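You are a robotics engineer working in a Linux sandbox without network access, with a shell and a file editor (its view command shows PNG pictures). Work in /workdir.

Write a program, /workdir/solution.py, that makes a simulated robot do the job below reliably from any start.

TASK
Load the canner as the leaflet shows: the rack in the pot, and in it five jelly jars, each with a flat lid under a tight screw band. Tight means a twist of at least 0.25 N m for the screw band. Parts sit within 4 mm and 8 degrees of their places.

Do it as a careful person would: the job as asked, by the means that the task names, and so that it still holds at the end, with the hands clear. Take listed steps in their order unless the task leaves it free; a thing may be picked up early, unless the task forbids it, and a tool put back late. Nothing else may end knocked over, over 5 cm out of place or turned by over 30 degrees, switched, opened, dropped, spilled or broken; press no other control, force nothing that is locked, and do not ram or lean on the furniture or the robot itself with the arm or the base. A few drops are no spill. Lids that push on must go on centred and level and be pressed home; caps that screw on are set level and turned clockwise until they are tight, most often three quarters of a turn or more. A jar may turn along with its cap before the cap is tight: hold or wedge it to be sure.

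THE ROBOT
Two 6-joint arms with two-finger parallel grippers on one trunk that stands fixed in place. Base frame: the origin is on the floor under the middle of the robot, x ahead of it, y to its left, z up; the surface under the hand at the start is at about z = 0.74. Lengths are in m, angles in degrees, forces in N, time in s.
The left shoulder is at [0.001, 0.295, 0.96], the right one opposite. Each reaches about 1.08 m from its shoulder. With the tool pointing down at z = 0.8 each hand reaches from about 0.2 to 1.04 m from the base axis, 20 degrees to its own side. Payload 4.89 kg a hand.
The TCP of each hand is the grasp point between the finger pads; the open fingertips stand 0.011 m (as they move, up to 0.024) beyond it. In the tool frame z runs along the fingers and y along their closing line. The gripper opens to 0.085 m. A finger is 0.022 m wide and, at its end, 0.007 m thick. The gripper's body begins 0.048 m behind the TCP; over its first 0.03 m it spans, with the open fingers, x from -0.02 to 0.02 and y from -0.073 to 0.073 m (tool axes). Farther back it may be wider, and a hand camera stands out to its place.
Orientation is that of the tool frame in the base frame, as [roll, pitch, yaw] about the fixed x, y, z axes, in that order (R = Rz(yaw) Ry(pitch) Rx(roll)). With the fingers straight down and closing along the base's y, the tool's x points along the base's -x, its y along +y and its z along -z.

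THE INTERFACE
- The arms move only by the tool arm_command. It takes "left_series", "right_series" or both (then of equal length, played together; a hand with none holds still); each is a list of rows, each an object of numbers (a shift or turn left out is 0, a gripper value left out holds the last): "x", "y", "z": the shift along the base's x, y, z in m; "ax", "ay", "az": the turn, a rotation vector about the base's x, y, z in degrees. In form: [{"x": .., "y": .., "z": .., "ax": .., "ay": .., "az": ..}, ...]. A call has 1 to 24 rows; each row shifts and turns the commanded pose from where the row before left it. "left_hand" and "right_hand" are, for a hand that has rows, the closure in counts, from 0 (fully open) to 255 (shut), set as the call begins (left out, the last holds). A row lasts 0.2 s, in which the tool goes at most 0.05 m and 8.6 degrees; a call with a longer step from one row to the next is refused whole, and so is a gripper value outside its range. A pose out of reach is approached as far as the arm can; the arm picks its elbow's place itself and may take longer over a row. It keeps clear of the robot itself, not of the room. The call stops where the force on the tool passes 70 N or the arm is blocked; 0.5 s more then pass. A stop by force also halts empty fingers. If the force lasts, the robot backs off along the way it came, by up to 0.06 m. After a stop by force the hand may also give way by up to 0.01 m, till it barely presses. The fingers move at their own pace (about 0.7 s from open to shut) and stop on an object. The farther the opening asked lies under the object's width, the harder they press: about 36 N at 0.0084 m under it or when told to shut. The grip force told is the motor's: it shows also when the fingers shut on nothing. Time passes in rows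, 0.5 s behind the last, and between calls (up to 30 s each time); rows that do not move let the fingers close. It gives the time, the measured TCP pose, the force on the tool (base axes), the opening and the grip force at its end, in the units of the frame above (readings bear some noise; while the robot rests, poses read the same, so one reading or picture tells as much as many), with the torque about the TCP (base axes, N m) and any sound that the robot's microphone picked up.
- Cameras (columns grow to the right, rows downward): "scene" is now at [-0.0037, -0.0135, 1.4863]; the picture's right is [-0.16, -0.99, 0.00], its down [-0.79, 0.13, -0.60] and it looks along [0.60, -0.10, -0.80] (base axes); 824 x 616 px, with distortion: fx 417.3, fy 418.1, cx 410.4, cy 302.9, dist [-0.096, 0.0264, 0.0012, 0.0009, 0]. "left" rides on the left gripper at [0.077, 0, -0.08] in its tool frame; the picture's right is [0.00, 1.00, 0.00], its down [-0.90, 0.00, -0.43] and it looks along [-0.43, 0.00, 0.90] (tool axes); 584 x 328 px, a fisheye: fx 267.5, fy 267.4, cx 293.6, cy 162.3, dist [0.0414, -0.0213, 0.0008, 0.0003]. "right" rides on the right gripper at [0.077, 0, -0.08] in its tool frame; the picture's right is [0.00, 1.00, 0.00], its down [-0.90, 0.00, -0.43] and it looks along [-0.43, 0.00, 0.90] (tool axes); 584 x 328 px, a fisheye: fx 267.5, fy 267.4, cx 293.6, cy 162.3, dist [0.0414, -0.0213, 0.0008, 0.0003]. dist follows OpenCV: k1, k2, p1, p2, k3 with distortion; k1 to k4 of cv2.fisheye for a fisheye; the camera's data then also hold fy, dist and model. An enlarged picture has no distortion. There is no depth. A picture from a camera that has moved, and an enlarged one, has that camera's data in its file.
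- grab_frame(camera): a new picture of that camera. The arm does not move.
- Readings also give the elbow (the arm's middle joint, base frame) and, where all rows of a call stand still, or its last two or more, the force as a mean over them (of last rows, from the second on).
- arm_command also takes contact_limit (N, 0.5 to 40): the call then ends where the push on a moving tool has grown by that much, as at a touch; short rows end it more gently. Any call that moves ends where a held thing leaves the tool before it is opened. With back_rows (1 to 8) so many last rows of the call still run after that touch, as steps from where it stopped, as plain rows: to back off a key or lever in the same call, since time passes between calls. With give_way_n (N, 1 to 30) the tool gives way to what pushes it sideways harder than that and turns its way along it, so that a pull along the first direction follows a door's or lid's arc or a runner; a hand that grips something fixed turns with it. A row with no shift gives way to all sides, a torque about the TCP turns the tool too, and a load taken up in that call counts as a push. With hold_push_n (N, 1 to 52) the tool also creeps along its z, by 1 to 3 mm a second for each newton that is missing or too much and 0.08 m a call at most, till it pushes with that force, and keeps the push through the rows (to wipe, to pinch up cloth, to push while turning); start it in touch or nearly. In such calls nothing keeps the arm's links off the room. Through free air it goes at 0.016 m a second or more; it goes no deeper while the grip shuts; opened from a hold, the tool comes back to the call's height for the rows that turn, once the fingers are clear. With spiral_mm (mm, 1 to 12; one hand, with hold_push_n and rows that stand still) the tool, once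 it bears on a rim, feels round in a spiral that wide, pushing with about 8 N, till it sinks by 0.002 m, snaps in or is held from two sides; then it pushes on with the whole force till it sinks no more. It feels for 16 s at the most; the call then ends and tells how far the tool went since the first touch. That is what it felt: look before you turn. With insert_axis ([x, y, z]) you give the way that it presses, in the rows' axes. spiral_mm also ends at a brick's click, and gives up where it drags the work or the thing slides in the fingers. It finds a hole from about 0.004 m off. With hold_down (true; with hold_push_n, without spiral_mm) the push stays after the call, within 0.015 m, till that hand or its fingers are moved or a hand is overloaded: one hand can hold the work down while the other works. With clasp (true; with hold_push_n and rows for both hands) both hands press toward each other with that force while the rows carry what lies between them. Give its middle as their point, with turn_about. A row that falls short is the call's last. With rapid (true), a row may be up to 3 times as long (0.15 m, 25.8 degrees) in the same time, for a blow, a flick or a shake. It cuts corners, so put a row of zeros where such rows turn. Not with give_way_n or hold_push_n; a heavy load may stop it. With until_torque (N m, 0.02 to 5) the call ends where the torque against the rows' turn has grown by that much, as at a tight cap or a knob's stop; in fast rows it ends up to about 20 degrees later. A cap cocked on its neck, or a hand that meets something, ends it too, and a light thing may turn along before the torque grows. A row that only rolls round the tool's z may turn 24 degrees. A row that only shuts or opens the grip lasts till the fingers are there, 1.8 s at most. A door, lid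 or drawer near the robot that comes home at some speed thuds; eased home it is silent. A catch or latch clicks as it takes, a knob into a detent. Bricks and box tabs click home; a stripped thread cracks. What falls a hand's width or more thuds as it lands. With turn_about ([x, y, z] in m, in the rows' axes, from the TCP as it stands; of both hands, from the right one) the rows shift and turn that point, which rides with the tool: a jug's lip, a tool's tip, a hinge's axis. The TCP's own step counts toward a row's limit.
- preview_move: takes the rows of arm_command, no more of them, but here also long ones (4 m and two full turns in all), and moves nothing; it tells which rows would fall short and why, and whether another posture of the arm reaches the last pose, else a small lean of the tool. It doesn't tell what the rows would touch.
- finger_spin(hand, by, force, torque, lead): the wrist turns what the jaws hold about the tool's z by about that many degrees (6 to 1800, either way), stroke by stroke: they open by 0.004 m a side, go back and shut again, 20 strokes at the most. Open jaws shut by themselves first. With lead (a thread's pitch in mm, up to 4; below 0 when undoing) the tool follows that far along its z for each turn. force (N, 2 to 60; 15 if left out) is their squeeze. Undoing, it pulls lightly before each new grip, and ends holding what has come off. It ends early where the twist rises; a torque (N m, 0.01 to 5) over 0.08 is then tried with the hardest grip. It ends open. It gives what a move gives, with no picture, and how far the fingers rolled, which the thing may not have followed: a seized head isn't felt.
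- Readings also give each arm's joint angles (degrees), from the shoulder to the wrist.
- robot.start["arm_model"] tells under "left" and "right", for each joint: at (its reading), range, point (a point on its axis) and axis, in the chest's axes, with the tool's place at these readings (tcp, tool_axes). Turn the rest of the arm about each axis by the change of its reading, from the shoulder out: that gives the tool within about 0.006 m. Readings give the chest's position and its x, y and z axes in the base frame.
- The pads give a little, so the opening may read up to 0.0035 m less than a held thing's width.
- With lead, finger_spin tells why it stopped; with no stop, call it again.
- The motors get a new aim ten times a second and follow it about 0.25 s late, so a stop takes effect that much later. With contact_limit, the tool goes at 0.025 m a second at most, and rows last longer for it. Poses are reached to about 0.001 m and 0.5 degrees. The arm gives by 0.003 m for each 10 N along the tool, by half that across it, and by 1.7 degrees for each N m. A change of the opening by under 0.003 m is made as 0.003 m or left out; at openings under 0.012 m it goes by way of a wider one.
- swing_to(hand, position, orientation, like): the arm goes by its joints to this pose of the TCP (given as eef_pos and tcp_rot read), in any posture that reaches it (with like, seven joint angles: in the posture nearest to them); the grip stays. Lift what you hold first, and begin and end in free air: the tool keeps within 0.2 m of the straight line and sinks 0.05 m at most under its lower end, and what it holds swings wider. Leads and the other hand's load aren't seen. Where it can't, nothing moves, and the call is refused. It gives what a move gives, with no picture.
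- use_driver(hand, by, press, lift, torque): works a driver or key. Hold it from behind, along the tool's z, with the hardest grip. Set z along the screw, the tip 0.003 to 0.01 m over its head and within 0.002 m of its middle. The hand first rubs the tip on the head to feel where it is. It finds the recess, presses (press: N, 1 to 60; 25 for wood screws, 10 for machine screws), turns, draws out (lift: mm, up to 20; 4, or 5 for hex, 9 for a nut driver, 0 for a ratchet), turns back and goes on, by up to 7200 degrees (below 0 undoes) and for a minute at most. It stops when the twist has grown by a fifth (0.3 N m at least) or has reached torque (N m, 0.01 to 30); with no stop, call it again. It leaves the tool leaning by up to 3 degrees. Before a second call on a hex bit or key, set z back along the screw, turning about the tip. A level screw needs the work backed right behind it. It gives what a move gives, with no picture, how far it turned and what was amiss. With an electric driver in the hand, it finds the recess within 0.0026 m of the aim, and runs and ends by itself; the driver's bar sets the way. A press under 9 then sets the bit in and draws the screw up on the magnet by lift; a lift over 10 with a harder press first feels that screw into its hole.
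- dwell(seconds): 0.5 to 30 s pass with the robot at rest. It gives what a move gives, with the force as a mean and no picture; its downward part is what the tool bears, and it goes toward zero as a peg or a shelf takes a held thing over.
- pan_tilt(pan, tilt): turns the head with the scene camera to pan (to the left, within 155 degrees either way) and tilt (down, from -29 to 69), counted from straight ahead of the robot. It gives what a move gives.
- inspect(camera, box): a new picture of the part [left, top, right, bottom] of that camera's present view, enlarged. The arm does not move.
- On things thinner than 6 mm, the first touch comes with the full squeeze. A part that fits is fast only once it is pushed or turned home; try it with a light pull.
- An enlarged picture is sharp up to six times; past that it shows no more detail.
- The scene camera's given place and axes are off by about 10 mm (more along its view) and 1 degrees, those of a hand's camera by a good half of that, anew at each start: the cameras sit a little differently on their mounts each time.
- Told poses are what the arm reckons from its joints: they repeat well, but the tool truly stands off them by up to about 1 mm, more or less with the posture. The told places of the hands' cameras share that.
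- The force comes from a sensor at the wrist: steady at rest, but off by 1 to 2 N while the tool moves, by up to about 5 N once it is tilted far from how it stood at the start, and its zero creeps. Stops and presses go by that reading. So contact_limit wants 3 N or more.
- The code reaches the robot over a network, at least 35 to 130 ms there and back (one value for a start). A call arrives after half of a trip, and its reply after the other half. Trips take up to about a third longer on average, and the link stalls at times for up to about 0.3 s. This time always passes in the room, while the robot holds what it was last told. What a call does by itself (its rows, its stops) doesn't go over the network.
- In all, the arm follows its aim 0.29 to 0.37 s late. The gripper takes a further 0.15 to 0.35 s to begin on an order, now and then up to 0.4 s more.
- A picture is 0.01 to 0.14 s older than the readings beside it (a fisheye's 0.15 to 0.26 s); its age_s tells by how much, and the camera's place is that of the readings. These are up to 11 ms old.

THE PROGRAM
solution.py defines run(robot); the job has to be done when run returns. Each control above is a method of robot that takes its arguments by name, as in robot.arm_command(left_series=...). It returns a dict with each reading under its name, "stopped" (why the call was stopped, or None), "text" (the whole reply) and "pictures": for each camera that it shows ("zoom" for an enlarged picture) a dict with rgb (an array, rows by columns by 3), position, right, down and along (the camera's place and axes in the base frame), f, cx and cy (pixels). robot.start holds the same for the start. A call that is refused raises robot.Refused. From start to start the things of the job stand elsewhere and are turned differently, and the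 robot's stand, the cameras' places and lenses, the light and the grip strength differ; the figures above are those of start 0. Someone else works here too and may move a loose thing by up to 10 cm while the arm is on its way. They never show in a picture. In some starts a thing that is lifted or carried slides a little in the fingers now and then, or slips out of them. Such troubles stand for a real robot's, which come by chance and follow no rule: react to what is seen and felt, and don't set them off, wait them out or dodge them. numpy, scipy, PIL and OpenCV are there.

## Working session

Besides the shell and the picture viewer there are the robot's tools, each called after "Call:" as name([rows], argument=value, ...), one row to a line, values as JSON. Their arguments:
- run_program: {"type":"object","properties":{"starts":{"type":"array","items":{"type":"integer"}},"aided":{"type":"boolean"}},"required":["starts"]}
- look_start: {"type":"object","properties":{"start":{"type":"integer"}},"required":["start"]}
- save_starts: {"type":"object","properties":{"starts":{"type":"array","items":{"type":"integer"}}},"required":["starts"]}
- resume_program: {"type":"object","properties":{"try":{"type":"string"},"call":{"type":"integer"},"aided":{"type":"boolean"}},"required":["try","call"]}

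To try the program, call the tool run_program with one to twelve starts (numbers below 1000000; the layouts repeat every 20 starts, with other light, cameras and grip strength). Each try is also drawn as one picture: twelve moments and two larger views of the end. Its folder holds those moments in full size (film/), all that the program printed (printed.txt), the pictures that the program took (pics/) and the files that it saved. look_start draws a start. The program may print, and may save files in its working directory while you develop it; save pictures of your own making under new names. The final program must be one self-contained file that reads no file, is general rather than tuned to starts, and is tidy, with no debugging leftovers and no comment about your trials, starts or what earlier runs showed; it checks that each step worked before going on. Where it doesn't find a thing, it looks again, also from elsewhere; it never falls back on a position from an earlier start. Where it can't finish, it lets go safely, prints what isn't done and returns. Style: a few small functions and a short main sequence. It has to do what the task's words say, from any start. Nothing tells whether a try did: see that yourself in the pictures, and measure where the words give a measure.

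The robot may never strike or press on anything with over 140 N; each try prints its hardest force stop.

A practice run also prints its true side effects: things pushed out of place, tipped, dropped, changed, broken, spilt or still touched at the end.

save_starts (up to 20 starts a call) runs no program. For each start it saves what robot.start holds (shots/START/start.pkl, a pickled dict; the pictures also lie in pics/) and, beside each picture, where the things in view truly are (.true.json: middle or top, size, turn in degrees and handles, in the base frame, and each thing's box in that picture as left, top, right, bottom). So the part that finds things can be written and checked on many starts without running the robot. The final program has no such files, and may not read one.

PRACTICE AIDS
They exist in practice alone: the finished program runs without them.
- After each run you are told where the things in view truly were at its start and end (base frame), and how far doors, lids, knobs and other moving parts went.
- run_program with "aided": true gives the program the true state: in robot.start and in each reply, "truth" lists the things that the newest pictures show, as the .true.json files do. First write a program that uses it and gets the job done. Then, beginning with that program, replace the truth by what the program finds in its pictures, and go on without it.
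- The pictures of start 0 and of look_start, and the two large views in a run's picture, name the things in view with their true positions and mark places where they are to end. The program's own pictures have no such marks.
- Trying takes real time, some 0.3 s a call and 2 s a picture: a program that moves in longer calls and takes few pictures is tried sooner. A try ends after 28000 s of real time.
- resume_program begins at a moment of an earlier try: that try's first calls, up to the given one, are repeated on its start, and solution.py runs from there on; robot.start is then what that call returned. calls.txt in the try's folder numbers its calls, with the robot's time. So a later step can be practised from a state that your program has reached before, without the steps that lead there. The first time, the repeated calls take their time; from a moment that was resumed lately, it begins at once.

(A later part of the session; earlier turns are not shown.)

```bash
cd /workdir/runs; for r in 006 007 008 009 010; do echo "=== $r"; awk '/^def run\(/{p=1} p' ${r}_start0/solution.py | cut -c1-190 | head -24; f=${r}_start0/log.txt; [ -f $f ] || f=${r}_start0/printed.txt; sed -E 's/,//g; s/0\.([0-9]{3,4})/.\1/g' $f | cut -c1-200 | head -34; done | cut -c1-200
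```

```text
=== 006
def run(robot):
    L=Arm(robot,'left'); c=L.p; psi=L.psi
    state(L,c)
    for k in range(7):
        L.cmd([{'az':-10}]*8,hold_push_n=8,until_torque=0.35,tag='turn'); state(L,c)
        st=L.last['stopped']
        L.grip(counts(0.068))
        cur=math.degrees(math.atan2(-L.R[0,1],L.R[1,1]))
        if st: break
        L.cmd([{'az':(psi-cur)/4}]*4,tag='back'); L.grip(counts(0.048))
    shot(L,'end',[190,130,390,328])
      pot [.617 -.112 0.79] y-86.0 t0 | rack [.617 -.112 .814] y-86.0 t0 |  jar [.558 -.163 .793] y-104.0 t0 |  lid [.559 -.162 .833] y-39.0 t0 | band [.559 -.163 .833] y-10.0 t0
 108.7 l turn [.5584 -.162 .8471] [-179.8 0.0 -180.0] F [0.8 -0.9 6.2] T [0.06 0.1 0.03] w .0591 24.9  
      pot [.617 -.112 0.79] y-86.0 t0 | rack [.617 -.112 .814] y-86.0 t0 |  jar [.558 -.162 .793] y-120.0 t0 |  lid [.558 -.162 .833] y-55.0 t0 | band [.558 -.162 .833] y-90.0 t0
 110.8 l grip52 [.5585 -.1621 .8471] [-179.9 -0.1 -180.0] F [0.5 -0.34 0.48] T [0.06 0.07 0.01] w .0684 0.0  
 112.3 l back [.5587 -.1621 .8439] [-179.9 0.0 -99.8] F [-0.2 -0.3 0.9] T [0.05 -0.03 0.01] w .0684 0.1  
 113.7 l grip112 [.5586 -.1622 .844] [-179.9 0.0 -100.0] F [-0.17 -0.38 1.21] T [0.05 -0.02 0.01] w .0579 32.0  
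 116.0 l turn [.5588 -.1623 .8429] [-179.9 0.0 -179.9] F [-0.8 0.5 6.7] T [0.11 0.13 0.05] w .0579 32.7  
      pot [.617 -.112 0.79] y-86.0 t0 | rack [.617 -.112 .814] y-86.0 t0 |  jar [.559 -.162 .793] y-123.0 t0 |  lid [0.56 -.162 .833] y-59.0 t0 | band [.559 -.162 .832] y-169.0 t0
 117.8 l grip52 [.5588 -.1623 .8429] [-179.9 0.0 -180.0] F [0.19 -0.39 1.02] T [0.09 0.07 0.01] w .0684 0.0  
 119.3 l back [.5586 -.1616 .8397] [-179.9 0.1 -99.9] F [-0.2 -0.1 1.0] T [0.01 -0.02 0.0] w .0684 0.1  
 120.7 l grip112 [.5587 -.1616 0.84] [-179.9 0.1 -100.0] F [-0.03 -0.09 1.44] T [0.05 -0.04 0.01] w .0591 34.1  
 123.0 l turn [.5585 -.1619 .8392] [-179.7 0.2 179.8] F [0.8 -0.2 9.0] T [0.04 -0.02 0.05] w .0591 34.1  
      pot [.617 -.112 0.79] y-86.0 t0 | rack [.617 -.112 .814] y-86.0 t0 |  jar [.558 -.162 .793] y-140.0 t0 |  lid [.559 -.162 .833] y-76.0 t0 | band [.558 -.162 .831] y110.0 t0
 124.8 l grip52 [.5584 -.1618 .8392] [-179.7 0.1 179.8] F [-0.2 -0.14 0.91] T [0.02 -0.09 0.01] w .0675 0.1  
 126.5 l back [.5585 -.1619 .8357] [-179.8 0.1 -100.0] F [0.0 -0.5 0.7] T [0.07 0.0 0.01] w .0675 0.0  
 127.8 l grip112 [.5586 -.1619 .836] [-179.8 0.1 -99.9] F [0.47 -0.25 0.97] T [-0.01 0.04 0.0] w .0585 33.9  
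 130.2 l turn [.5588 -.1622 .8352] [-179.9 0.0 -179.9] F [-0.2 0.7 7.1] T [0.03 0.08 0.05] w .0585 33.9  
      pot [.617 -.112 0.79] y-86.0 t0 | rack [.617 -.112 .814] y-86.0 t0 |  jar [.559 -.162 .793] y-153.0 t0 |  lid [.559 -.162 .833] y-89.0 t0 | band [.559 -.162 0.83] y30.0 t0
 132.0 l grip52 [.5588 -.1622 .8352] [-179.9 0.0 -180.0] F [0.17 0.26 0.9] T [-0.06 0.01 0.01] w .0681 0.0  
 133.5 l back [.5586 -.1622 .8323] [-179.9 0.1 -99.8] F [-0.1 -0.2 0.7] T [0.04 -0.02 0.03] w .0684 0.2  
 134.8 l grip112 [.5586 -.1621 .8324] [-179.9 0.1 -100.4] F [-0.03 -0.05 0.84] T [0.05 -0.02 0.02] w .0588 33.9  
 137.2 l turn [.5585 -.1622 .8316] [-179.9 0.1 179.9] F [-0.7 0.5 6.8] T [0.07 0.07 0.04] w .0588 33.3  
      pot [.617 -.112 0.79] y-86.0 t0 | rack [.617 -.112 .814] y-86.0 t0 |  jar [.559 -.162 .793] y-164.0 t0 |  lid [.559 -.162 .833] y-100.0 t0 | band [.559 -.162 0.83] y-49.0 t0
 139.0 l grip52 [.5585 -.1622 .8317] [-179.9 0.1 179.8] F [-0.06 0.05 0.79] T [-0.03 0.02 0.01] w .0675 0.0  
 140.5 l back [.5586 -.1621 .8281] [-179.9 0.2 -99.9] F [-0.1 0.0 0.9] T [-0.01 0.0 0.01] w .0675 0.1  
 141.8 l grip112 [.5586 -.1621 .8283] [-179.9 0.2 -100.0] F [-0.17 0.03 1.49] T [0.0 0.01 0.02] w .0585 34.4  
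 144.1 l turn [.5587 -.1619 .828] [-179.9 0.3 -179.9] F [-0.4 -0.6 8.2] T [0.13 0.1 0.06] w .0585 35.2  
      pot [.617 -.112 0.79] y-86.0 t0 | rack [.617 -.112 .814] y-86.0 t0 |  jar [.559 -.162 .793] y135.0 t0 |  lid [.559 -.162 .833] y-161.0 t0 | band [.559 -.162 .829] y-129.0 t0
 146.0 l grip52 [.5587 -.1619 .828] [-180.0 0.2 -179.9] F [0.17 0.03 0.59] T [-0.02 0.02 0.01] w .0684 0.1  
 147.5 l back [.5588 -.1619 .8244] [-180.0 0.3 -100.1] F [-0.3 0.1 0.9] T [0.0 -0.03 0.02] w .0684 0.1  
 149.0 l grip112 [.5587 -.1621 .8247] [180.0 0.1 -100.3] F [-0.09 -0.1 1.41] T [-0.03 -0.04 0.01] w .0585 31.8  
 151.3 l turn [.5587 -.1623 .8247] [180.0 0.1 179.9] F [-0.6 0.0 6.8] T [0.14 0.05 0.09] w .0585 32.2  
      pot [.617 -.112 0.79] y-86.0 t0 | rack [.617 -.112 .814] y-86.0 t0 |  jar [.559 -.162 .793] y58.0 t0 |  lid [.559 -.162 .833] y122.0 t0 | band [.559 -.162 .829] y151.0 t0
 153.2 l grip52 [.5587 -.1622 .8247] [180.0 0.0 179.9] F [0.06 -0.52 0.62] T [0.09 -0.05 0.02] w .0681 0.0  
=== 007
def run(robot):
    L=Arm(robot,'left'); c=L.p; psi=L.psi
    z=c[2]-0.003
    def regrip(z):
        L.cmd([{'z':0.002}],grip=counts(0.068),tag='open'); L.cmd([{'az':(psi-cur(L))/4}]*4,tag='back'); L.cmd([{'z':z-L.p[2]}],tag='z'); L.grip(255)
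    for k,f in enumerate([3,3,20,40]):
        L.cmd([{'az':-20}]*4,hold_push_n=f,tag='turn%d'%f); state(L,c)
        z-=0.001; regrip(z)
    for f in [20,35,50]:
        L.cmd([{}]*3,hold_push_n=f,tag='press%d'%f)
        for k in range(3):
            L.cmd([{'az':-6}]*4,hold_push_n=f,tag='turn%d'%f); state(L,c)
        regrip(z)
    shot(L,'end',[190,130,390,328])
 107.8 l turn3 [.5583 -.1616 .8477] [-179.9 0.2 179.9] F [0.7 0.0 3.8] T [-0.14 0.01 0.03] w .0591 25.6  
     pot [.617 -.112 0.79] y-86.0 t0 | ack [.617 -.112 .814] y-86.0 t0 | jar [.558 -.162 .793] y176.0 t0 | and [.558 -.162 .834] y-90.0 t0 REL -360.0
 109.4 l open [.5584 -.1613 .849] [-179.9 0.2 179.9] F [-0.2 0.0 0.1] T [0.01 -0.03 0.03] w .0684 0.0  
 111.1 l back [.5585 -.1611 .849] [180.0 -0.1 -99.9] F [-0.3 0.2 0.4] T [-0.02 -0.06 -0.01] w .0684 0.1  
 112.0 l z [.5581 -.1618 .8433] [180.0 0.1 -100.0] F [-0.4 0.1 1.1] T [-0.04 -0.04 0.01] w .0684 0.0  
 114.1 l grip255 [.5583 -.1619 .8435] [180.0 0.1 -100.0] F [-0.19 -0.26 1.04] T [0.01 -0.03 0.01] w .0585 35.1  
 115.6 l turn3 [.5584 -.1621 .8435] [179.9 0.1 179.9] F [0.1 -0.2 3.7] T [0.06 0.03 0.05] w .0585 35.1  
     pot [.617 -.112 0.79] y-86.0 t0 | ack [.617 -.112 .814] y-86.0 t0 | jar [.559 -.162 .793] y97.0 t0 | and [.559 -.162 .833] y-170.0 t0 REL -1.0
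 117.2 l open [.558 -.162 .8451] [179.9 0.1 179.9] F [-0.1 -0.1 0.4] T [0.02 0.01 0.03] w .0684 0.1  
 118.7 l back [.558 -.162 .8451] [179.9 0.2 -99.9] F [0.4 0.0 0.6] T [-0.01 0.05 0.02] w .0684 0.0  
 119.6 l z [.5583 -.162 .8428] [179.9 0.2 -100.1] F [0.3 -0.4 0.8] T [0.04 0.03 0.02] w .0684 0.1  
 121.5 l grip255 [.5584 -.162 .8423] [179.9 0.2 -100.1] F [-0.39 -0.22 0.77] T [0.01 -0.03 0.02] w .0591 35.8  
 123.0 l turn20 [.5589 -.1625 .8409] [-179.9 0.2 179.9] F [-2.9 0.5 17.5] T [0.0 0.12 0.05] w .0591 34.9  
     pot [.617 -.112 0.79] y-86.0 t0 | ack [.617 -.112 .814] y-86.0 t0 | jar [.559 -.162 .793] y91.0 t0 | and [.559 -.162 .832] y110.0 t0 REL -75.0
 124.6 l open [.5583 -.1619 .8342] [-179.9 0.2 179.9] F [-0.4 -0.1 0.5] T [0.02 -0.06 0.02] w .0675 0.1  
 126.1 l back [.5584 -.1619 .8344] [-179.9 -0.1 -99.9] F [-0.1 -0.1 0.5] T [0.02 -0.02 0.0] w .0675 0.0  
 127.0 l z [.5582 -.1618 .8412] [-179.9 -0.2 -100.2] F [-0.4 0.0 0.5] T [0.01 -0.06 -0.02] w .0675 0.0  
 129.1 l grip255 [.5583 -.1619 .8419] [-179.8 -0.2 -100.2] F [-0.37 0.19 1.59] T [0.01 -0.08 -0.01] w .0588 34.9  
 130.6 l turn40 [.5596 -.1626 .8305] [-179.7 0.4 -179.8] F [0.0 -0.1 20.0] T [0.09 0.13 0.06] w .0576 33.0  
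     pot [.617 -.112 0.79] y-86.0 t0 | ack [.617 -.112 .814] y-86.0 t0 | jar [.559 -.163 .793] y86.0 t0 | and [.559 -.163 .832] y34.0 t0 REL -146.0
 132.4 l open [.5585 -.162 .8226] [-179.8 -0.2 -179.8] F [0.2 0.4 1.6] T [-0.07 0.03 0.01] w .0681 0.0  
 133.9 l back [.5585 -.162 .8227] [-179.9 -0.1 -100.2] F [0.2 0.1 0.9] T [-0.01 0.02 0.01] w .0681 0.1  
 134.8 l z [.5583 -.1622 .8412] [-179.8 -0.1 -100.3] F [0.1 0.3 0.2] T [-0.06 0.01 0.0] w .0681 0.0  
 136.9 l grip255 [.5583 -.1622 .8413] [-179.8 -0.1 -100.3] F [-0.08 0.26 1.5] T [-0.04 0.02 0.01] w .0591 35.9  
 138.2 l press20 [.5586 -.1624 .8395] [-179.6 -0.3 -100.3] F [-0.72 0.71 14.15] T [0.02 0.06 0.03] w .0591 35.8  
 139.9 l turn20 [.5589 -.1626 .8364] [-179.6 0.0 -124.2] F [-0.5 -0.8 17.6] T [0.01 0.01 0.03] w .0591 34.6  
     pot [.617 -.112 0.79] y-86.0 t0 | ack [.617 -.112 .814] y-86.0 t0 | jar [.559 -.163 .793] y86.0 t0 | and [.559 -.163 .831] y10.0 t0 REL -170.0
 141.6 l turn20 [.5589 -.1626 .833] [-179.6 0.4 -148.2] F [-0.3 -1.5 15.5] T [0.12 -0.08 0.02] w .0588 34.2  
     pot [.617 -.112 0.79] y-86.0 t0 | ack [.617 -.112 .814] y-86.0 t0 | jar [.559 -.163 .793] y86.0 t0 | and [.559 -.162 .831] y-13.0 t0 REL -193.0
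 143.3 l turn20 [.5591 -.1626 .8309] [-179.6 0.3 -172.1] F [-0.9 -0.7 16.3] T [0.06 -0.03 0.06] w .0588 34.4  
     pot [.617 -.112 0.79] y-86.0 t0 | ack [.617 -.112 .814] y-86.0 t0 | jar [.559 -.162 .793] y86.0 t0 | and [.559 -.162 .831] y-37.0 t0 REL -217.0
 144.9 l open [.5584 -.1618 .8243] [-179.8 -0.1 -172.1] F [0.1 0.0 0.6] T [-0.01 0.04 0.0] w .0675 0.0  
 146.4 l back [.5584 -.1618 .8243] [-179.9 0.0 -100.2] F [0.1 -0.1 0.5] T [0.01 0.02 0.02] w .0675 0.0  
 147.3 l z [.5585 -.1619 .8404] [-179.8 -0.1 -100.4] F [0.0 -0.1 -0.5] T [0.01 0.0 0.01] w .0675 0.2  
=== 008
def run(robot):
    L=Arm(robot,'left'); c=L.p; psi=L.psi
    L.cmd([{}]*3,hold_push_n=10,tag='press')
    L.cmd([{'az':-20}]*4,hold_push_n=10,tag='turn'); state(L,c)
    L.grip(counts(0.068)); L.cmd([{'z':0.03}],tag='up')
    L.cmd([{'az':20}]*6,grip=counts(0.046),tag='back')
    L.cmd([{'z':-0.002}]*12,contact_limit=5,tag='touch')
    shot(L,'press',[190,130,390,328])
    L.cmd([{}]*3,hold_push_n=25,tag='press')
    for k in range(4):
        L.cmd([{'az':-20}]*3,hold_push_n=25,tag='turn25'); state(L,c)
    L.cmd([{}]*3,hold_push_n=52,tag='press')
    for k in range(6):
        L.cmd([{'az':-5}]*3,hold_push_n=52,tag='turn52'); state(L,c)
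    shot(L,'end',[190,130,390,328])
    L.cmd([{'z':0.005}]*6,tag='up');state(L,c)
 107.6 l press [.5586 -.1623 .8474] [180.0 0.2 -100.1] F [-1.26 1.22 8.48] T [-0.03 -0.06 0.01] w .0591 25.0  
 109.1 l turn [.5587 -.1624 .8466] [-179.8 -0.2 179.9] F [-0.3 -1.2 7.2] T [0.02 -0.03 0.05] w .0591 24.9  
     pot [.617 -.112 0.79] y-86.0 t0 | ack [.617 -.112 .814] y-86.0 t0 | jar [.558 -.162 .793] y-107.0 t0 | and [.558 -.162 .833] y-90.0 t0 REL -77.0
 111.0 l grip52 [.5587 -.1624 .8467] [-179.9 -0.2 179.9] F [0.05 -0.19 0.79] T [0.03 0.03 0.02] w .0684 0.1  
 112.0 l up [.558 -.162 .8728] [-179.8 0.2 179.9] F [0.0 -0.1 0.5] T [0.0 0.0 0.0] w .0684 0.1  
 113.9 l back [.5587 -.1615 .8728] [-179.8 0.2 -59.9] F [0.2 -0.1 0.7] T [0.02 0.04 0.01] w .0465 0.0  
 116.2 l touch [.5585 -.1621 .8619] [-179.8 0.2 -60.1] F [0.7 -0.1 1.9] T [0.02 0.09 0.02] w .0465 0.0 stopped in row 8 (left hand): the force on the tool changed by as much as was asked; the c 
 118.2 l press [.5585 -.1627 .8615] [-179.8 -0.5 -60.1] F [-1.91 1.51 20.04] T [0.02 0.13 0.01] w .0444 8.4  
 119.5 l turn25 [.559 -.1631 .8609] [-179.9 0.1 -119.9] F [-2.2 0.5 23.9] T [0.11 0.08 0.06] w .0444 7.6  
     pot [.617 -.112 0.79] y-86.0 t0 | ack [.617 -.112 .814] y-86.0 t0 | jar [.559 -.163 .793] y-107.0 t0 | and [.559 -.163 .832] y-150.0 t0 REL -137.0
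 121.1 l turn25 [.5589 -.1631 .8603] [-179.8 0.5 180.0] F [-1.4 1.0 23.9] T [0.2 0.08 0.09] w .0441 7.2  
     pot [.617 -.112 0.79] y-86.0 t0 | ack [.617 -.112 .814] y-86.0 t0 | jar [.559 -.163 .793] y-107.0 t0 | and [.559 -.163 .831] y150.0 t0 REL -197.0
 122.5 l turn25 [.5588 -.1632 .8596] [179.8 0.3 120.0] F [-2.2 1.7 23.3] T [-0.05 0.11 0.06] w .0441 7.0  
     pot [.617 -.112 0.79] y-86.0 t0 | ack [.617 -.112 .814] y-86.0 t0 | jar [.559 -.163 .793] y-107.0 t0 | and [.559 -.163 0.83] y90.0 t0 REL -257.0
 124.2 l turn25 [.5589 -.163 .859] [179.9 0.2 60.0] F [-2.5 1.3 24.6] T [0.05 0.06 0.07] w .0441 7.0  
     pot [.617 -.112 0.79] y-86.0 t0 | ack [.618 -.112 .814] y-86.0 t0 | jar [.559 -.163 .793] y-107.0 t0 | and [.559 -.163 0.83] y30.0 t0 REL -317.0
 126.3 l press [.5596 -.1636 .857] [179.6 0.1 59.9] F [-4.51 3.42 41.35] T [0.2 0.3 0.01] w .0504 16.2  
 127.6 l turn52 [.5597 -.164 .8564] [179.6 0.0 45.3] F [-6.0 2.9 53.8] T [0.27 0.38 0.06] w .0513 18.9  
     pot [.617 -.112 0.79] y-86.0 t0 | ack [.618 -.113 .814] y-86.0 t0 | jar [0.56 -.163 .793] y-107.0 t0 | and [0.56 -.163 .829] y16.0 t0 REL -331.0
 129.1 l turn52 [.5595 -.1639 .8564] [179.4 -0.3 30.2] F [-4.8 3.3 51.3] T [0.19 0.15 0.06] w .0513 17.4  
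     pot [.617 -.112 0.79] y-86.0 t0 | ack [.618 -.113 .814] y-86.0 t0 | jar [0.56 -.163 .793] y-108.0 t0 | and [0.56 -.163 .829] y1.0 t0 REL -345.0
 130.6 l turn52 [.5595 -.1638 .8561] [179.2 -0.5 15.1] F [-5.7 4.7 52.5] T [0.22 0.19 0.06] w .0513 19.0  
     pot [.617 -.112 0.79] y-86.0 t0 | ack [.618 -.113 .814] y-86.0 t0 | jar [0.56 -.164 .793] y-108.0 t0 | and [0.56 -.164 .829] y-15.0 t0 REL -1.0
 132.2 l turn52 [.5598 -.1641 .8559] [179.5 -0.4 0.2] F [-5.6 3.1 52.7] T [0.13 0.2 0.06] w .0513 18.8  
     pot [.617 -.112 0.79] y-86.0 t0 | ack [.618 -.113 .814] y-86.0 t0 | jar [0.56 -.164 .793] y-108.0 t0 | and [0.56 -.164 .829] y-29.0 t0 REL -15.0
 133.7 l turn52 [.5598 -.1642 .8559] [179.6 -0.8 -14.9] F [-5.2 3.7 49.2] T [0.12 0.32 0.07] w .0513 17.9  
     pot [.617 -.112 0.79] y-86.0 t0 | ack [.618 -.113 .814] y-86.0 t0 | jar [.561 -.164 .793] y-108.0 t0 | and [0.56 -.164 .829] y-45.0 t0 REL -31.0
 135.1 l turn52 [.5598 -.164 .8555] [179.7 -1.0 -29.8] F [-5.5 4.0 53.8] T [0.1 0.15 0.05] w .0513 18.7  
     pot [.617 -.112 0.79] y-86.0 t0 | ack [.619 -.113 .814] y-86.0 t0 | jar [.561 -.164 .793] y-108.0 t0 | and [.561 -.164 .829] y-59.0 t0 REL -45.0
 137.9 l up [.559 -.1626 .8588] [179.9 -0.5 -29.8] F [0.8 -0.1 2.0] T [0.02 0.02 0.02] w .042 0.3 stopped in row 5 (left hand): the held thing left the tool; the commanded pose is now the  
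     pot [.617 -.112 0.79] y-86.0 t0 | ack [.619 -.113 .814] y-86.0 t0 | jar [.559 -.163 .793] y-108.0 t0 | and [.559 -.163 .829] y-59.0 t0 REL -45.0
=== 009
def run(robot):
    L=Arm(robot,'left'); c=L.p; psi=L.psi
    L.cmd([{}]*2+[{'az':-20}]*4,hold_push_n=10,tag='turn')
    L.grip(counts(0.068)); L.cmd([{'z':0.025}],tag='up')
    L.cmd([{'az':20}]*6,grip=counts(0.042),tag='back')
    L.cmd([{'z':-0.002}]*12,contact_limit=5,tag='touch')
    L.cmd([{}]*2+[{'az':-20}]*15,hold_push_n=20,tag='turn20'); state(L,c)
    L.cmd([{'z':0.015}],tag='up')
    L.cmd([{'az':20}]*15,tag='back')
    L.cmd([{'z':-0.002}]*12,contact_limit=5,tag='touch')
    L.cmd([{}]*3,hold_push_n=52,tag='press')
    shot(L,'press',[190,130,390,328])
    L.cmd([{'az':-5}]*24,hold_push_n=52,until_torque=0.12,tag='turn52'); j=state(L,c)
    if not L.last['stopped']: L.cmd([{'az':-5}]*24,hold_push_n=52,until_torque=0.12,tag='turn52'); j=state(L,c)
    for k in range(8):
        L.cmd([{'az':-4}]*2,hold_push_n=52,tag='turn52')
        if abs(state(L,c)-j)>12: break
    shot(L,'end',[190,130,390,328])
    L.cmd([{'z':0.03}],tag='up');state(L,c)
 108.2 l turn [.5586 -.1623 .8467] [-179.7 0.2 -179.9] F [0.1 -1.9 7.8] T [0.13 -0.06 0.04] w .0591 24.9  
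 109.9 l grip52 [.5585 -.1623 .8467] [-179.9 0.1 -179.9] F [-0.11 -0.63 0.61] T [0.13 0.0 0.02] w .0681 0.2  
 110.8 l up [.5583 -.1618 .8674] [-179.9 0.1 -179.9] F [-0.2 0.0 0.1] T [0.0 -0.02 0.01] w .0684 0.0  
 112.7 l back [.5585 -.1619 .8677] [-179.9 0.2 -60.0] F [-0.3 -0.1 -0.1] T [0.02 -0.05 0.01] w .0423 0.1  
 114.5 l touch [.5584 -.1618 .8627] [-179.9 0.2 -60.2] F [0.0 0.0 1.2] T [0.0 -0.01 0.01] w .0423 0.0 stopped in row 5 (left hand): the force on the tool changed by as much as was asked; the c 
 118.8 l turn20 [.559 -.1624 .8592] [179.8 -0.2 -0.1] F [-1.4 0.3 17.2] T [0.1 0.04 0.03] w .0387 4.5  
     pot [.617 -.112 0.79] y-86.0 t0 | ack [.617 -.112 .814] y-86.0 t0 | jar [.559 -.163 .793] y-112.0 t0 | and [.559 -.163 .829] y-29.0 t0 REL -11.0
 119.8 l up [.558 -.1614 .8652] [-180.0 0.3 -0.1] F [-0.6 -0.6 0.4] T [0.09 -0.09 0.01] w .0417 0.1 stopped in row 1 (left hand): the held thing left the tool; the commanded pose is now the  
 123.5 l back [.5583 -.1615 .8652] [-179.9 0.5 -60.0] F [-0.3 0.0 0.7] T [0.01 -0.04 0.01] w .0417 0.1  
 125.4 l touch [.5583 -.1612 .8592] [180.0 0.5 -60.2] F [-0.3 -0.5 1.9] T [0.04 -0.05 0.02] w .0417 0.1 stopped in row 6 (left hand): the force on the tool changed by as much as was asked; the c 
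 127.6 l press [.5584 -.1617 .8583] [-179.8 -0.2 -60.1] F [-5.01 5.32 27.97] T [0.25 0.15 0.01] w .0441 11.0  
 132.0 l turn52 [.5617 -.163 .8585] [-179.5 0.6 -141.3] F [-0.4 0.8 7.3] T [-0.02 0.08 -0.01] w .0399 0.8 stopped in row 18 (left hand): the torque grew by the amount asked; the commanded pose is  
     pot [.617 -.112 0.79] y-86.0 t0 | ack [.618 -.113 .814] y-86.0 t0 | jar [.557 -.162 .793] y-115.0 t0 | and [.557 -.162 .829] y-114.0 t0 REL -93.0
 133.2 l turn52 [.5612 -.1634 .858] [-179.5 0.7 -149.2] F [-4.5 3.9 30.1] T [0.48 0.35 0.12] w .0405 8.4  
     pot [.617 -.112 0.79] y-86.0 t0 | ack [.618 -.114 .814] y-86.0 t0 | jar [0.56 -.165 .793] y-119.0 t0 | and [0.56 -.165 .828] y-119.0 t0 REL -94.0
 135.2 l turn52 [.5617 -.1636 .854] [-179.2 0.7 -157.1] F [-9.8 8.1 47.2] T [0.57 0.39 0.11] w .0549 25.8  
     pot [.617 -.112 .791] y-86.0 t0 | ack [.619 -.114 .814] y-86.0 t0 | jar [0.56 -.165 .793] y-125.0 t0 | and [0.56 -.165 .828] y-127.0 t0 REL -96.0
 136.5 l turn52 [.5625 -.1636 .8564] [-179.4 1.0 -164.9] F [-6.0 7.9 53.1] T [0.6 0.29 0.22] w .0459 16.0  
     pot [.617 -.112 0.79] y-86.0 t0 | ack [.619 -.114 .814] y-86.0 t0 | jar [.561 -.165 .793] y-133.0 t0 | and [.561 -.165 .828] y-134.0 t0 REL -95.0
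 137.6 l up [.561 -.1633 .8611] [-179.2 0.6 -165.5] F [0.2 -0.2 0.1] T [0.03 0.04 0.0] w .0381 0.0 stopped in row 1 (left hand): the held thing left the tool; the commanded pose is now the  
     pot [.617 -.112 0.79] y-86.0 t0 | ack [.619 -.114 .814] y-86.0 t0 | jar [0.56 -.164 .793] y-133.0 t0 | and [0.56 -.164 .828] y-135.0 t0 REL -96.0
=== 010
def run(robot):
    L=Arm(robot,'left'); c=L.p
    L.cmd([{'z':0.02}],grip=counts(0.068))
    def regrip():
        L.cmd([{'z':0.004}],grip=counts(0.068),tag='open'); L.cmd([{'z':0.02}],tag='up')
        c=np.array(state(L,L.p)['and']['centre'])
        L.go(up(c,0.87),60,0); L.go(up(c,0.842),rest=1); L.grip(255)
    regrip()
    L.cmd([{}]*4,hold_push_n=12,tag='press')
    for k in range(2): L.cmd(roll(L,5,2),hold_push_n=12,tag='flat')
    y=L.R[:,1]
    for s in (1,1,-1,-1,-1,-1): L.cmd([vec(y*s*0.0006)]*2,hold_push_n=12,tag='side')
    state(L,c)
    for k in range(2): L.cmd(roll(L,5,2),hold_push_n=12,tag='side-turn')
    state(L,c)
    regrip()
    L.cmd([{'z':0.003}],tag='lift')
    L.cmd([vec(L.R[:,0]*2,('ax','ay','az'))]*2,turn_about=[0,0,-0.06],tag='tilt')
    L.cmd([{}]*5,hold_push_n=12,tag='press');state(L,c)
    for k in range(4): L.cmd(roll(L,5,2),hold_push_n=12,tag='tilt-turn')
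    state(L,c)
    L.cmd([{'z':0.004}],grip=counts(0.068),tag='open');state(L,c)
 138.6 l cmd [.561 -.1632 .8811] [-179.2 0.6 -165.5] F [0.2 0.2 -0.3] T [-0.04 0.02 0.01] w .0681 0.2  
 139.5 l open [.5611 -.1628 .8849] [-179.2 0.6 -165.5] F [0.4 0.6 -0.6] T [-0.09 0.04 0.0] w .0681 0.0  
 140.4 l up [.5612 -.1632 .9048] [-179.2 0.6 -165.5] F [-0.6 0.2 -0.2] T [-0.03 -0.1 0.01] w .0681 0.1  
     pot [.617 -.112 0.79] y-86.0 t0 | ack [.619 -.114 .814] y-86.0 t0 | jar [0.56 -.164 .793] y-133.0 t0 | and [0.56 -.164 .828] y-135.0 t0 REL -96.0
 142.5 l go [.5597 -.164 .8707] [-180.0 0.2 -119.9] F [-0.3 0.1 0.7] T [-0.01 -0.05 0.02] w .0681 0.1  
 143.6 l go [.5599 -.1638 .8411] [-179.9 -0.3 -120.0] F [-0.3 0.3 0.5] T [-0.05 -0.04 0.01] w .0675 0.1  
 145.5 l grip255 [.5599 -.1639 .8414] [-179.9 -0.3 -120.0] F [-0.07 0.26 0.52] T [-0.03 -0.01 0.01] w .0585 34.9  
 147.0 l press [.5603 -.1643 .8412] [-179.8 -0.3 -120.0] F [-1.68 1.9 10.75] T [-0.05 0.09 0.0] w .0585 35.5  
 148.1 l flat [.5605 -.1642 .841] [-179.7 -0.1 -129.8] F [-0.1 1.6 11.5] T [0.01 -0.17 0.06] w .0585 35.4  
 149.2 l flat [.5605 -.1643 .841] [-179.6 -0.1 -140.0] F [0.2 0.5 12.8] T [0.1 0.07 0.08] w .0585 34.7  
 150.2 l side [.5605 -.1641 .841] [-179.5 -0.2 -140.1] F [0.5 -1.0 11.1] T [0.02 0.1 0.04] w .0585 34.7  
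 151.3 l side [.5595 -.1632 .8412] [-179.5 -0.2 -140.2] F [1.1 -2.2 11.6] T [0.04 0.07 0.02] w .0585 34.8  
 152.4 l side [.5595 -.1632 .8411] [-179.6 -0.1 -140.2] F [0.6 0.5 12.8] T [0.11 0.05 -0.01] w .0585 35.4  
 153.5 l side [.5599 -.1635 .8411] [-179.6 -0.1 -140.2] F [-1.5 0.9 11.2] T [0.14 0.06 0.0] w .0585 35.4  
 154.6 l side [.5607 -.1648 .841] [-179.7 -0.1 -140.2] F [-2.4 2.1 12.4] T [0.11 0.1 -0.01] w .0585 34.8  
 155.8 l side [.5613 -.1654 .8409] [-179.7 -0.1 -140.1] F [-3.2 4.0 12.5] T [0.09 0.13 0.03] w .0585 34.3  
     pot [.617 -.112 0.79] y-86.0 t0 | ack [.619 -.115 .814] y-86.0 t0 | jar [.562 -.165 .793] y-152.0 t0 | and [.562 -.165 .828] y-154.0 t0 REL -96.0
 157.0 l side-turn [.5613 -.1658 .841] [-179.6 -0.1 -149.8] F [-2.1 2.3 11.7] T [0.1 0.14 0.12] w .0585 35.4  
 158.1 l side-turn [.5612 -.1656 .841] [-179.7 0.1 -160.1] F [-1.7 0.5 12.2] T [0.1 0.15 0.09] w .0585 34.6  
     pot [.617 -.112 0.79] y-86.0 t0 | ack [0.62 -.115 .814] y-86.0 t0 | jar [.561 -.166 .793] y-172.0 t0 | and [.561 -.166 .828] y-173.0 t0 REL -95.0
 159.8 l open [.5613 -.1658 .839] [-179.7 0.1 -160.1] F [0.3 -0.2 1.0] T [0.04 0.05 0.02] w .0684 0.2  
 160.7 l up [.5611 -.1654 .8587] [-179.7 0.2 -160.1] F [-0.5 -0.2 -0.1] T [0.02 -0.08 0.0] w .0684 0.1  
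     pot [.617 -.112 0.79] y-86.0 t0 | ack [0.62 -.115 .814] y-86.0 t0 | jar [.561 -.166 .793] y-172.0 t0 | and [.561 -.166 .828] y-174.0 t0 REL -96.0
```

```bash
cd /workdir/dev; ls; wc -l src/*; cat src/a_head.py; cat src/c_arm.py
```

```text
build.sh
cam0.py
dv.py
e1.py
e2.py
e3.py
g1.py
g2.py
g3.py
g4.py
g5.py
h3.py
l1.py
l2.py
l3.py
l4.py
l5.py
l6.py
l7.py
lg.sh
lib0.py
mont.py
src
src_v1
src_v2
t1.py
t2.py
t3.py
t4.py
t5.py
x1.py
x2.py
   50 src/a_head.py
  188 src/b_vision.py
  185 src/c_arm.py
  430 src/d_job.py
  152 src/z_dev.py
 1005 total
"""Load the canner: rack into the pot, five jars into its rings, a lid and a tight band on each."""
import math
from collections import namedtuple
from contextlib import contextmanager, suppress

import cv2
import numpy as np
from scipy import ndimage
from scipy.optimize import least_squares
from scipy.spatial.transform import Rotation

UP = np.array([0.0, 0.0, 1.0])
STILL = np.zeros(6)
TRAVEL_Z, RACK_TRAVEL_Z, LOOK_Z, UPRIGHT_REACH = 0.925, 0.995, 1.0, 0.9
POT_RADIUS, PLATE_IN_POT, KNOB_TOP = 0.127, 0.754, 0.884
DOT_PITCH, SEAT_CIRCLE, RING_HEIGHT = 0.013, 0.078, 0.027

# The bands are turned by the fingertips on their tops, pressed down so that the jar's foot does not turn.
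SCREW_OPENING, SEATED_TCP, THREAD_PITCH, STROKE = 0.041, 0.8583, 0.004, 320
RUNNING_PUSH, HOLDING_PUSH, TIGHT = 17, 63, 0.31

# A round thing as the cameras see it, by a circle at height z where it waits. That circle stands out by
# each of the tints (weights on log colours) between two radii, on all but `hidden` of 24 sides.
# Seen from near, its edges show with at least the support `plain`.
Kind = namedtuple('Kind', 'name z tints inside outside hidden plain edges')
# An edge: the tint by which its inner side stands out (None for any), its height above the circle,
# how far it climbs in a turn if it is a thread, and how far from it the two sides are compared.
Edge = namedtuple('Edge', 'radius tint rise pitch gap', defaults=(None, 0, 0, 0.0005))
RED, BLUE, PALE, GOLD = np.array([[1, -1, 0], [-1, 0, 1], [0, 0.5, 0.5], [-12, 18, -6]])
POT = Kind('pot', 0.841, [2.2 * BLUE], 0.11, 0.145, 8, 0.25, [Edge(0.1205), Edge(POT_RADIUS)])
RACK = Kind('rack', 0.750, [4 * BLUE], 0.105, 0.135, 4, None, [])
JAR = Kind('jar', 0.807, [2.8 * RED], 0.016, 0.030, 2, 0.3,
           [Edge(*side, rise, THREAD_PITCH) for side in ((0.0247, -PALE), (0.0263, PALE)) for rise in (0, THREAD_PITCH)])
LID = Kind('lid', 0.764, [4 * BLUE, (0, 0, 3)], 0.014, 0.033, 2, 0.42, [Edge(0.0182, -2 * RED), Edge(0.0192, 2 * RED)])
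BAND = Kind('band', 0.756, [GOLD], 0.025, 0.040, 2, 0.62, [Edge(0.0215), Edge(0.027), Edge(0.035, GOLD, gap=0.011)])
RING_EDGES = [Edge(0.0305, rise=RING_HEIGHT), Edge(0.0335, rise=RING_HEIGHT)]
BAND_ROUND_LID = [Edge(0.0205, BLUE, rise=0.005, gap=0.004)]

# How a thing is held: the jaws' opening round it and on it; how far its held point lies beyond the TCP
# and above its circle; its top above that circle. In place: its circle's height, how deep it goes in,
# the push that it takes, and how far off its middle may be.
Grip = namedtuple('Grip', 'opening squeeze depth rise top seated entry push slack')
GRIPS = {'rack': Grip(0.060, 0.015, 0.006, 0.121, 0.130, PLATE_IN_POT, 0.087, 4, 0.002),
         'jar': Grip(0.072, 0.048, 0.008, -0.010, 0.011, 0.821, 0.029, 4, 0.0025),
         'lid': Grip(0.062, 0.049, 0.017, -0.001, 0.0, 0.834, 0.004, 4, 0.0015),
         'band': Grip(0.070, 0.050, 0.014, -0.0045, 0.0, 0.8415, 0.009, 14, math.inf)}


class Trouble(Exception):
    """A step did not work."""


# ---------------------------------------------------------------- moving

def tool_axes(yaw, tilt):
    """Fingers down; at yaw 0 the camera is on the robot's side, and tilt leans the tips toward the yaw."""
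    return Rotation.from_euler('ZY', [yaw, 180 - tilt], degrees=True)


class Arm:
    """One arm with its camera. Each move is reckoned from the measured pose."""

    def __init__(self, robot, side):
        self.robot, self.side, self.reply = robot, side, robot.start
        self.sign = 1 if side == 'left' else -1
        self.shoulder = np.array([0.06, 0.42 * self.sign, 0.96])
        self.mount, self.commanded = np.zeros(6), self.axes
        height, width, _ = robot.start['pictures'][side]['rgb'].shape
        self.zoom_box = [width // 2 - 120, height - 240, width // 2 + 120, height]

    def reading(self, name):
        return np.array(self.reply[f'{self.side}_{name}'])

    @property
    def tcp(self):
        return self.reading('eef_pos')

    @property
    def axes(self):
        return Rotation.from_euler('xyz', self.reading('tcp_rot'), degrees=True)

    def azimuth(self, point):
        """The direction of the arm's plane with the hand there; the wrist turns half a turn either way of it."""
        return bearing(point - self.shoulder) + self.sign * math.degrees(math.asin(0.134 / apart(point, self.shoulder)))

    def stance(self):
        """The tool's yaw, counted as the wrist is wound, and its tilt."""
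        _, jaws, fingers = self.axes.as_matrix().T
        plane = self.azimuth(self.tcp)
        yaw = plane + (bearing(jaws) - 90 - plane + 180) % 360 - 180
        return yaw, math.degrees(math.asin(fingers @ heading(yaw)))

    def reaches(self, tcp, axes):
        fingers = axes.apply(UP)
        wrist = tcp - 0.242 * fingers
        across = heading(self.azimuth(wrist) + 90)
        link = np.cross(fingers, across)
        return np.linalg.norm(wrist - 0.1 * link / np.linalg.norm(link) + 0.134 * self.sign * across - self.shoulder) < 0.803

    def send(self, rows, opening=None, **options):
        """Play rows of (shift, turn); True if the call ran to its end."""
        if opening is not None:
            options[f'{self.side}_hand'] = round((0.0852 - opening) / 0.000333)
        series = [dict(zip(('x', 'y', 'z', 'ax', 'ay', 'az'), map(float, row))) for row in rows]
        self.reply = self.robot.arm_command(**{f'{self.side}_series': series}, **options)
        for row in rows:
            self.commanded = Rotation.from_rotvec(row[3:], degrees=True) * self.commanded
        if self.reply['stopped']:
            self.commanded = self.axes
        return not self.reply['stopped']

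    def rows_to(self, points, stance, pace):
        """Rows along straight lines through the points, turning evenly to the stance on the way."""
        path, start = np.array([self.tcp, *points]), np.array(self.stance())
        lengths = np.cumsum([0, *np.linalg.norm(np.diff(path, axis=0), axis=1) + 1e-9])
        count = math.ceil(max(lengths[-1] / pace, np.linalg.norm(stance - start) / 8))
        rows, place, axes = [], self.tcp, self.axes
        for share in np.arange(1, count + 1) / count:
            new_place = np.array([np.interp(share * lengths[-1], lengths, column) for column in path.T])
            new_axes = tool_axes(*(start + share * (stance - start)))
            turn = (new_axes * axes.inv()).as_rotvec(degrees=True)
            rows.append(np.append(new_place - place, turn * min(1, 8.5 / (np.linalg.norm(turn) + 1e-9))))
            place, axes = new_place, new_axes
        return rows

    def move(self, *points, stance=None, pace=0.045, **options):
        """Go through the points and come to rest; False if the move was stopped."""
        rows = self.rows_to(points, stance or self.stance(), pace) + [STILL]
        return all(self.send(rows[i:i + 24], **options) for i in range(0, len(rows), 24))

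    def go(self, *points, **options):
        """A move through free air, which has to arrive."""
        for _ in range(4):
            self.move(*points, **options)
            if np.linalg.norm(self.tcp - points[-1]) < 0.005:
                return
            if np.linalg.norm(self.reading('force')) > 30:
                break
            points = points[-1:]
        raise Trouble(f'the {self.side} hand is held up on its way')

    def rise(self, z=TRAVEL_Z):
        if self.tcp[2] < z - 0.01:
            self.go(self.within_reach(at_height(self.tcp, z), self.stance()))

    def touch(self, point, limit=4, pace=0.005):
        """Go slowly down to the point, or till the hand meets something; the height left."""
        self.move(at_height(point, self.tcp[2] - 0.001), point, pace=pace, contact_limit=limit)
        return self.tcp[2] - point[2]

    def roll(self, degrees, step, lead=0.0, **options):
        """Turn the upright tool on the spot, sinking by the lead for each turn; False if it was stopped."""
        count = math.ceil(abs(degrees) / step)
        row = np.append(lead / 360 * UP, self.commanded.apply(-UP)) * degrees / count
        return self.send([row] * count, **options)

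    def jaws(self, opening):
        self.send([STILL], opening)

    def park(self):
        home = np.array([0.45, 0.42 * self.sign, 1.1])
        if np.linalg.norm(self.tcp - home) > 0.01:
            self.rise()
            self.go(home, stance=(0, 0))

    def within_reach(self, point, stance):
        while not self.reaches(point, tool_axes(*stance)):
            point = point - 0.003 * heading(bearing(point - self.shoulder))
        return point

    def look(self, zoom=False):
        if zoom:
            return View(self.robot.inspect(camera=self.side, box=self.zoom_box)['pictures']['zoom'], self.mount)
        return View(self.robot.grab_frame(camera=self.side)['pictures'][self.side], self.mount)

    def look_from(self, point, z, turn=0, zoom=False):
        """A picture from above the point, or from as near to it as the arm reaches."""
        stance = self.azimuth(point) + turn, 0
        self.rise()
        self.go(self.within_reach(at_height(point, z), stance), stance=stance)
        return self.look(zoom)


# ---------------------------------------------------------------- planning

def fingertips(opening):
    """How far the fingertips stand beyond the TCP."""
    return np.interp(opening, [0.02, 0.045, 0.058, 0.085], [0.024, 0.021, 0.019, 0.011])


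def hand_outline(opening):
    """Outer points of the fingers, the camera, the box opposite to it and the wrist, in tool axes."""
    fingers = [(i * half, j * (opening / 2 + out), fingertips(opening) - back) for i in (-1, 0, 1) for j in (-1, 1)
               for half, out, back in ((0.011, 0.008, 0), (0.011, 0.011, 0.02), (0.014, 0.02, 0.038), (0.02, 0.032, 0.06))]
    camera = [(x, y, -0.073) for x in (0.06, 0.078, 0.095) for y in (-0.02, 0, 0.02)]
    box = [(-0.056, y, -0.085) for y in (-0.03, -0.015, 0, 0.015, 0.03)]
    return np.vstack([fingers, camera, box, 0.06 * heading(np.arange(0, 360, 45)) - 0.22 * UP])


def clearance(points, obstacles):
    """The least room between points and upright tubes (x, y, inner radius, outer radius, top)."""
    x, y, inner, outer, top = np.array(obstacles).T
    distance = np.hypot(points[:, :1] - x, points[:, 1:2] - y)
    return np.max([distance - outer, inner - distance, points[:, 2:] - top], axis=0).min()


def tcp_for(centre, grip, stance):
    """Where the TCP is when it holds a thing whose circle is at centre."""
    return centre + grip.rise * UP - tool_axes(*stance).apply(grip.depth * UP)


def best_yaw(arm, centre, grip, obstacles, tilt, like):
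    """(room, yaw) for the roomiest yaw in reach at this tilt, among equals the nearest to like."""
    options = [(-1, -1, like)]
    for yaw in arm.azimuth(centre) + np.arange(-165, 166, 5):
        axes, tcp = tool_axes(yaw, tilt), tcp_for(centre, grip, (yaw, tilt))
        if arm.reaches(at_height(tcp, TRAVEL_Z), axes):
            room = clearance(tcp + axes.apply(hand_outline(grip.opening)), obstacles)
            options.append((min(room, 0.012) - 1e-5 * abs(yaw - like), room, yaw))
    return max(options)[1:]


def plan_carry(arm, grip, source, near_source, target, near_target):
    """Stances to take a thing and to set it down, with the least tilt that leaves room at both ends."""
    plans = []
    for tilt in (0, 4, -4, 8, -8, 11, -11, 14, -14, 17, -17, 20):
        room_there, yaw_there = best_yaw(arm, target, grip, near_target, tilt, arm.stance()[0])
        room_here, yaw_here = best_yaw(arm, source, grip, near_source, tilt, yaw_there)
        plans.append((min(room_here, room_there), (yaw_here, tilt), (yaw_there, tilt)))
        if plans[-1][0] > 0.006:
            break
    room, taking, setting = max(plans)
    if room < -0.004:
        raise Trouble('there is no room for the hand')
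    return taking, setting
```

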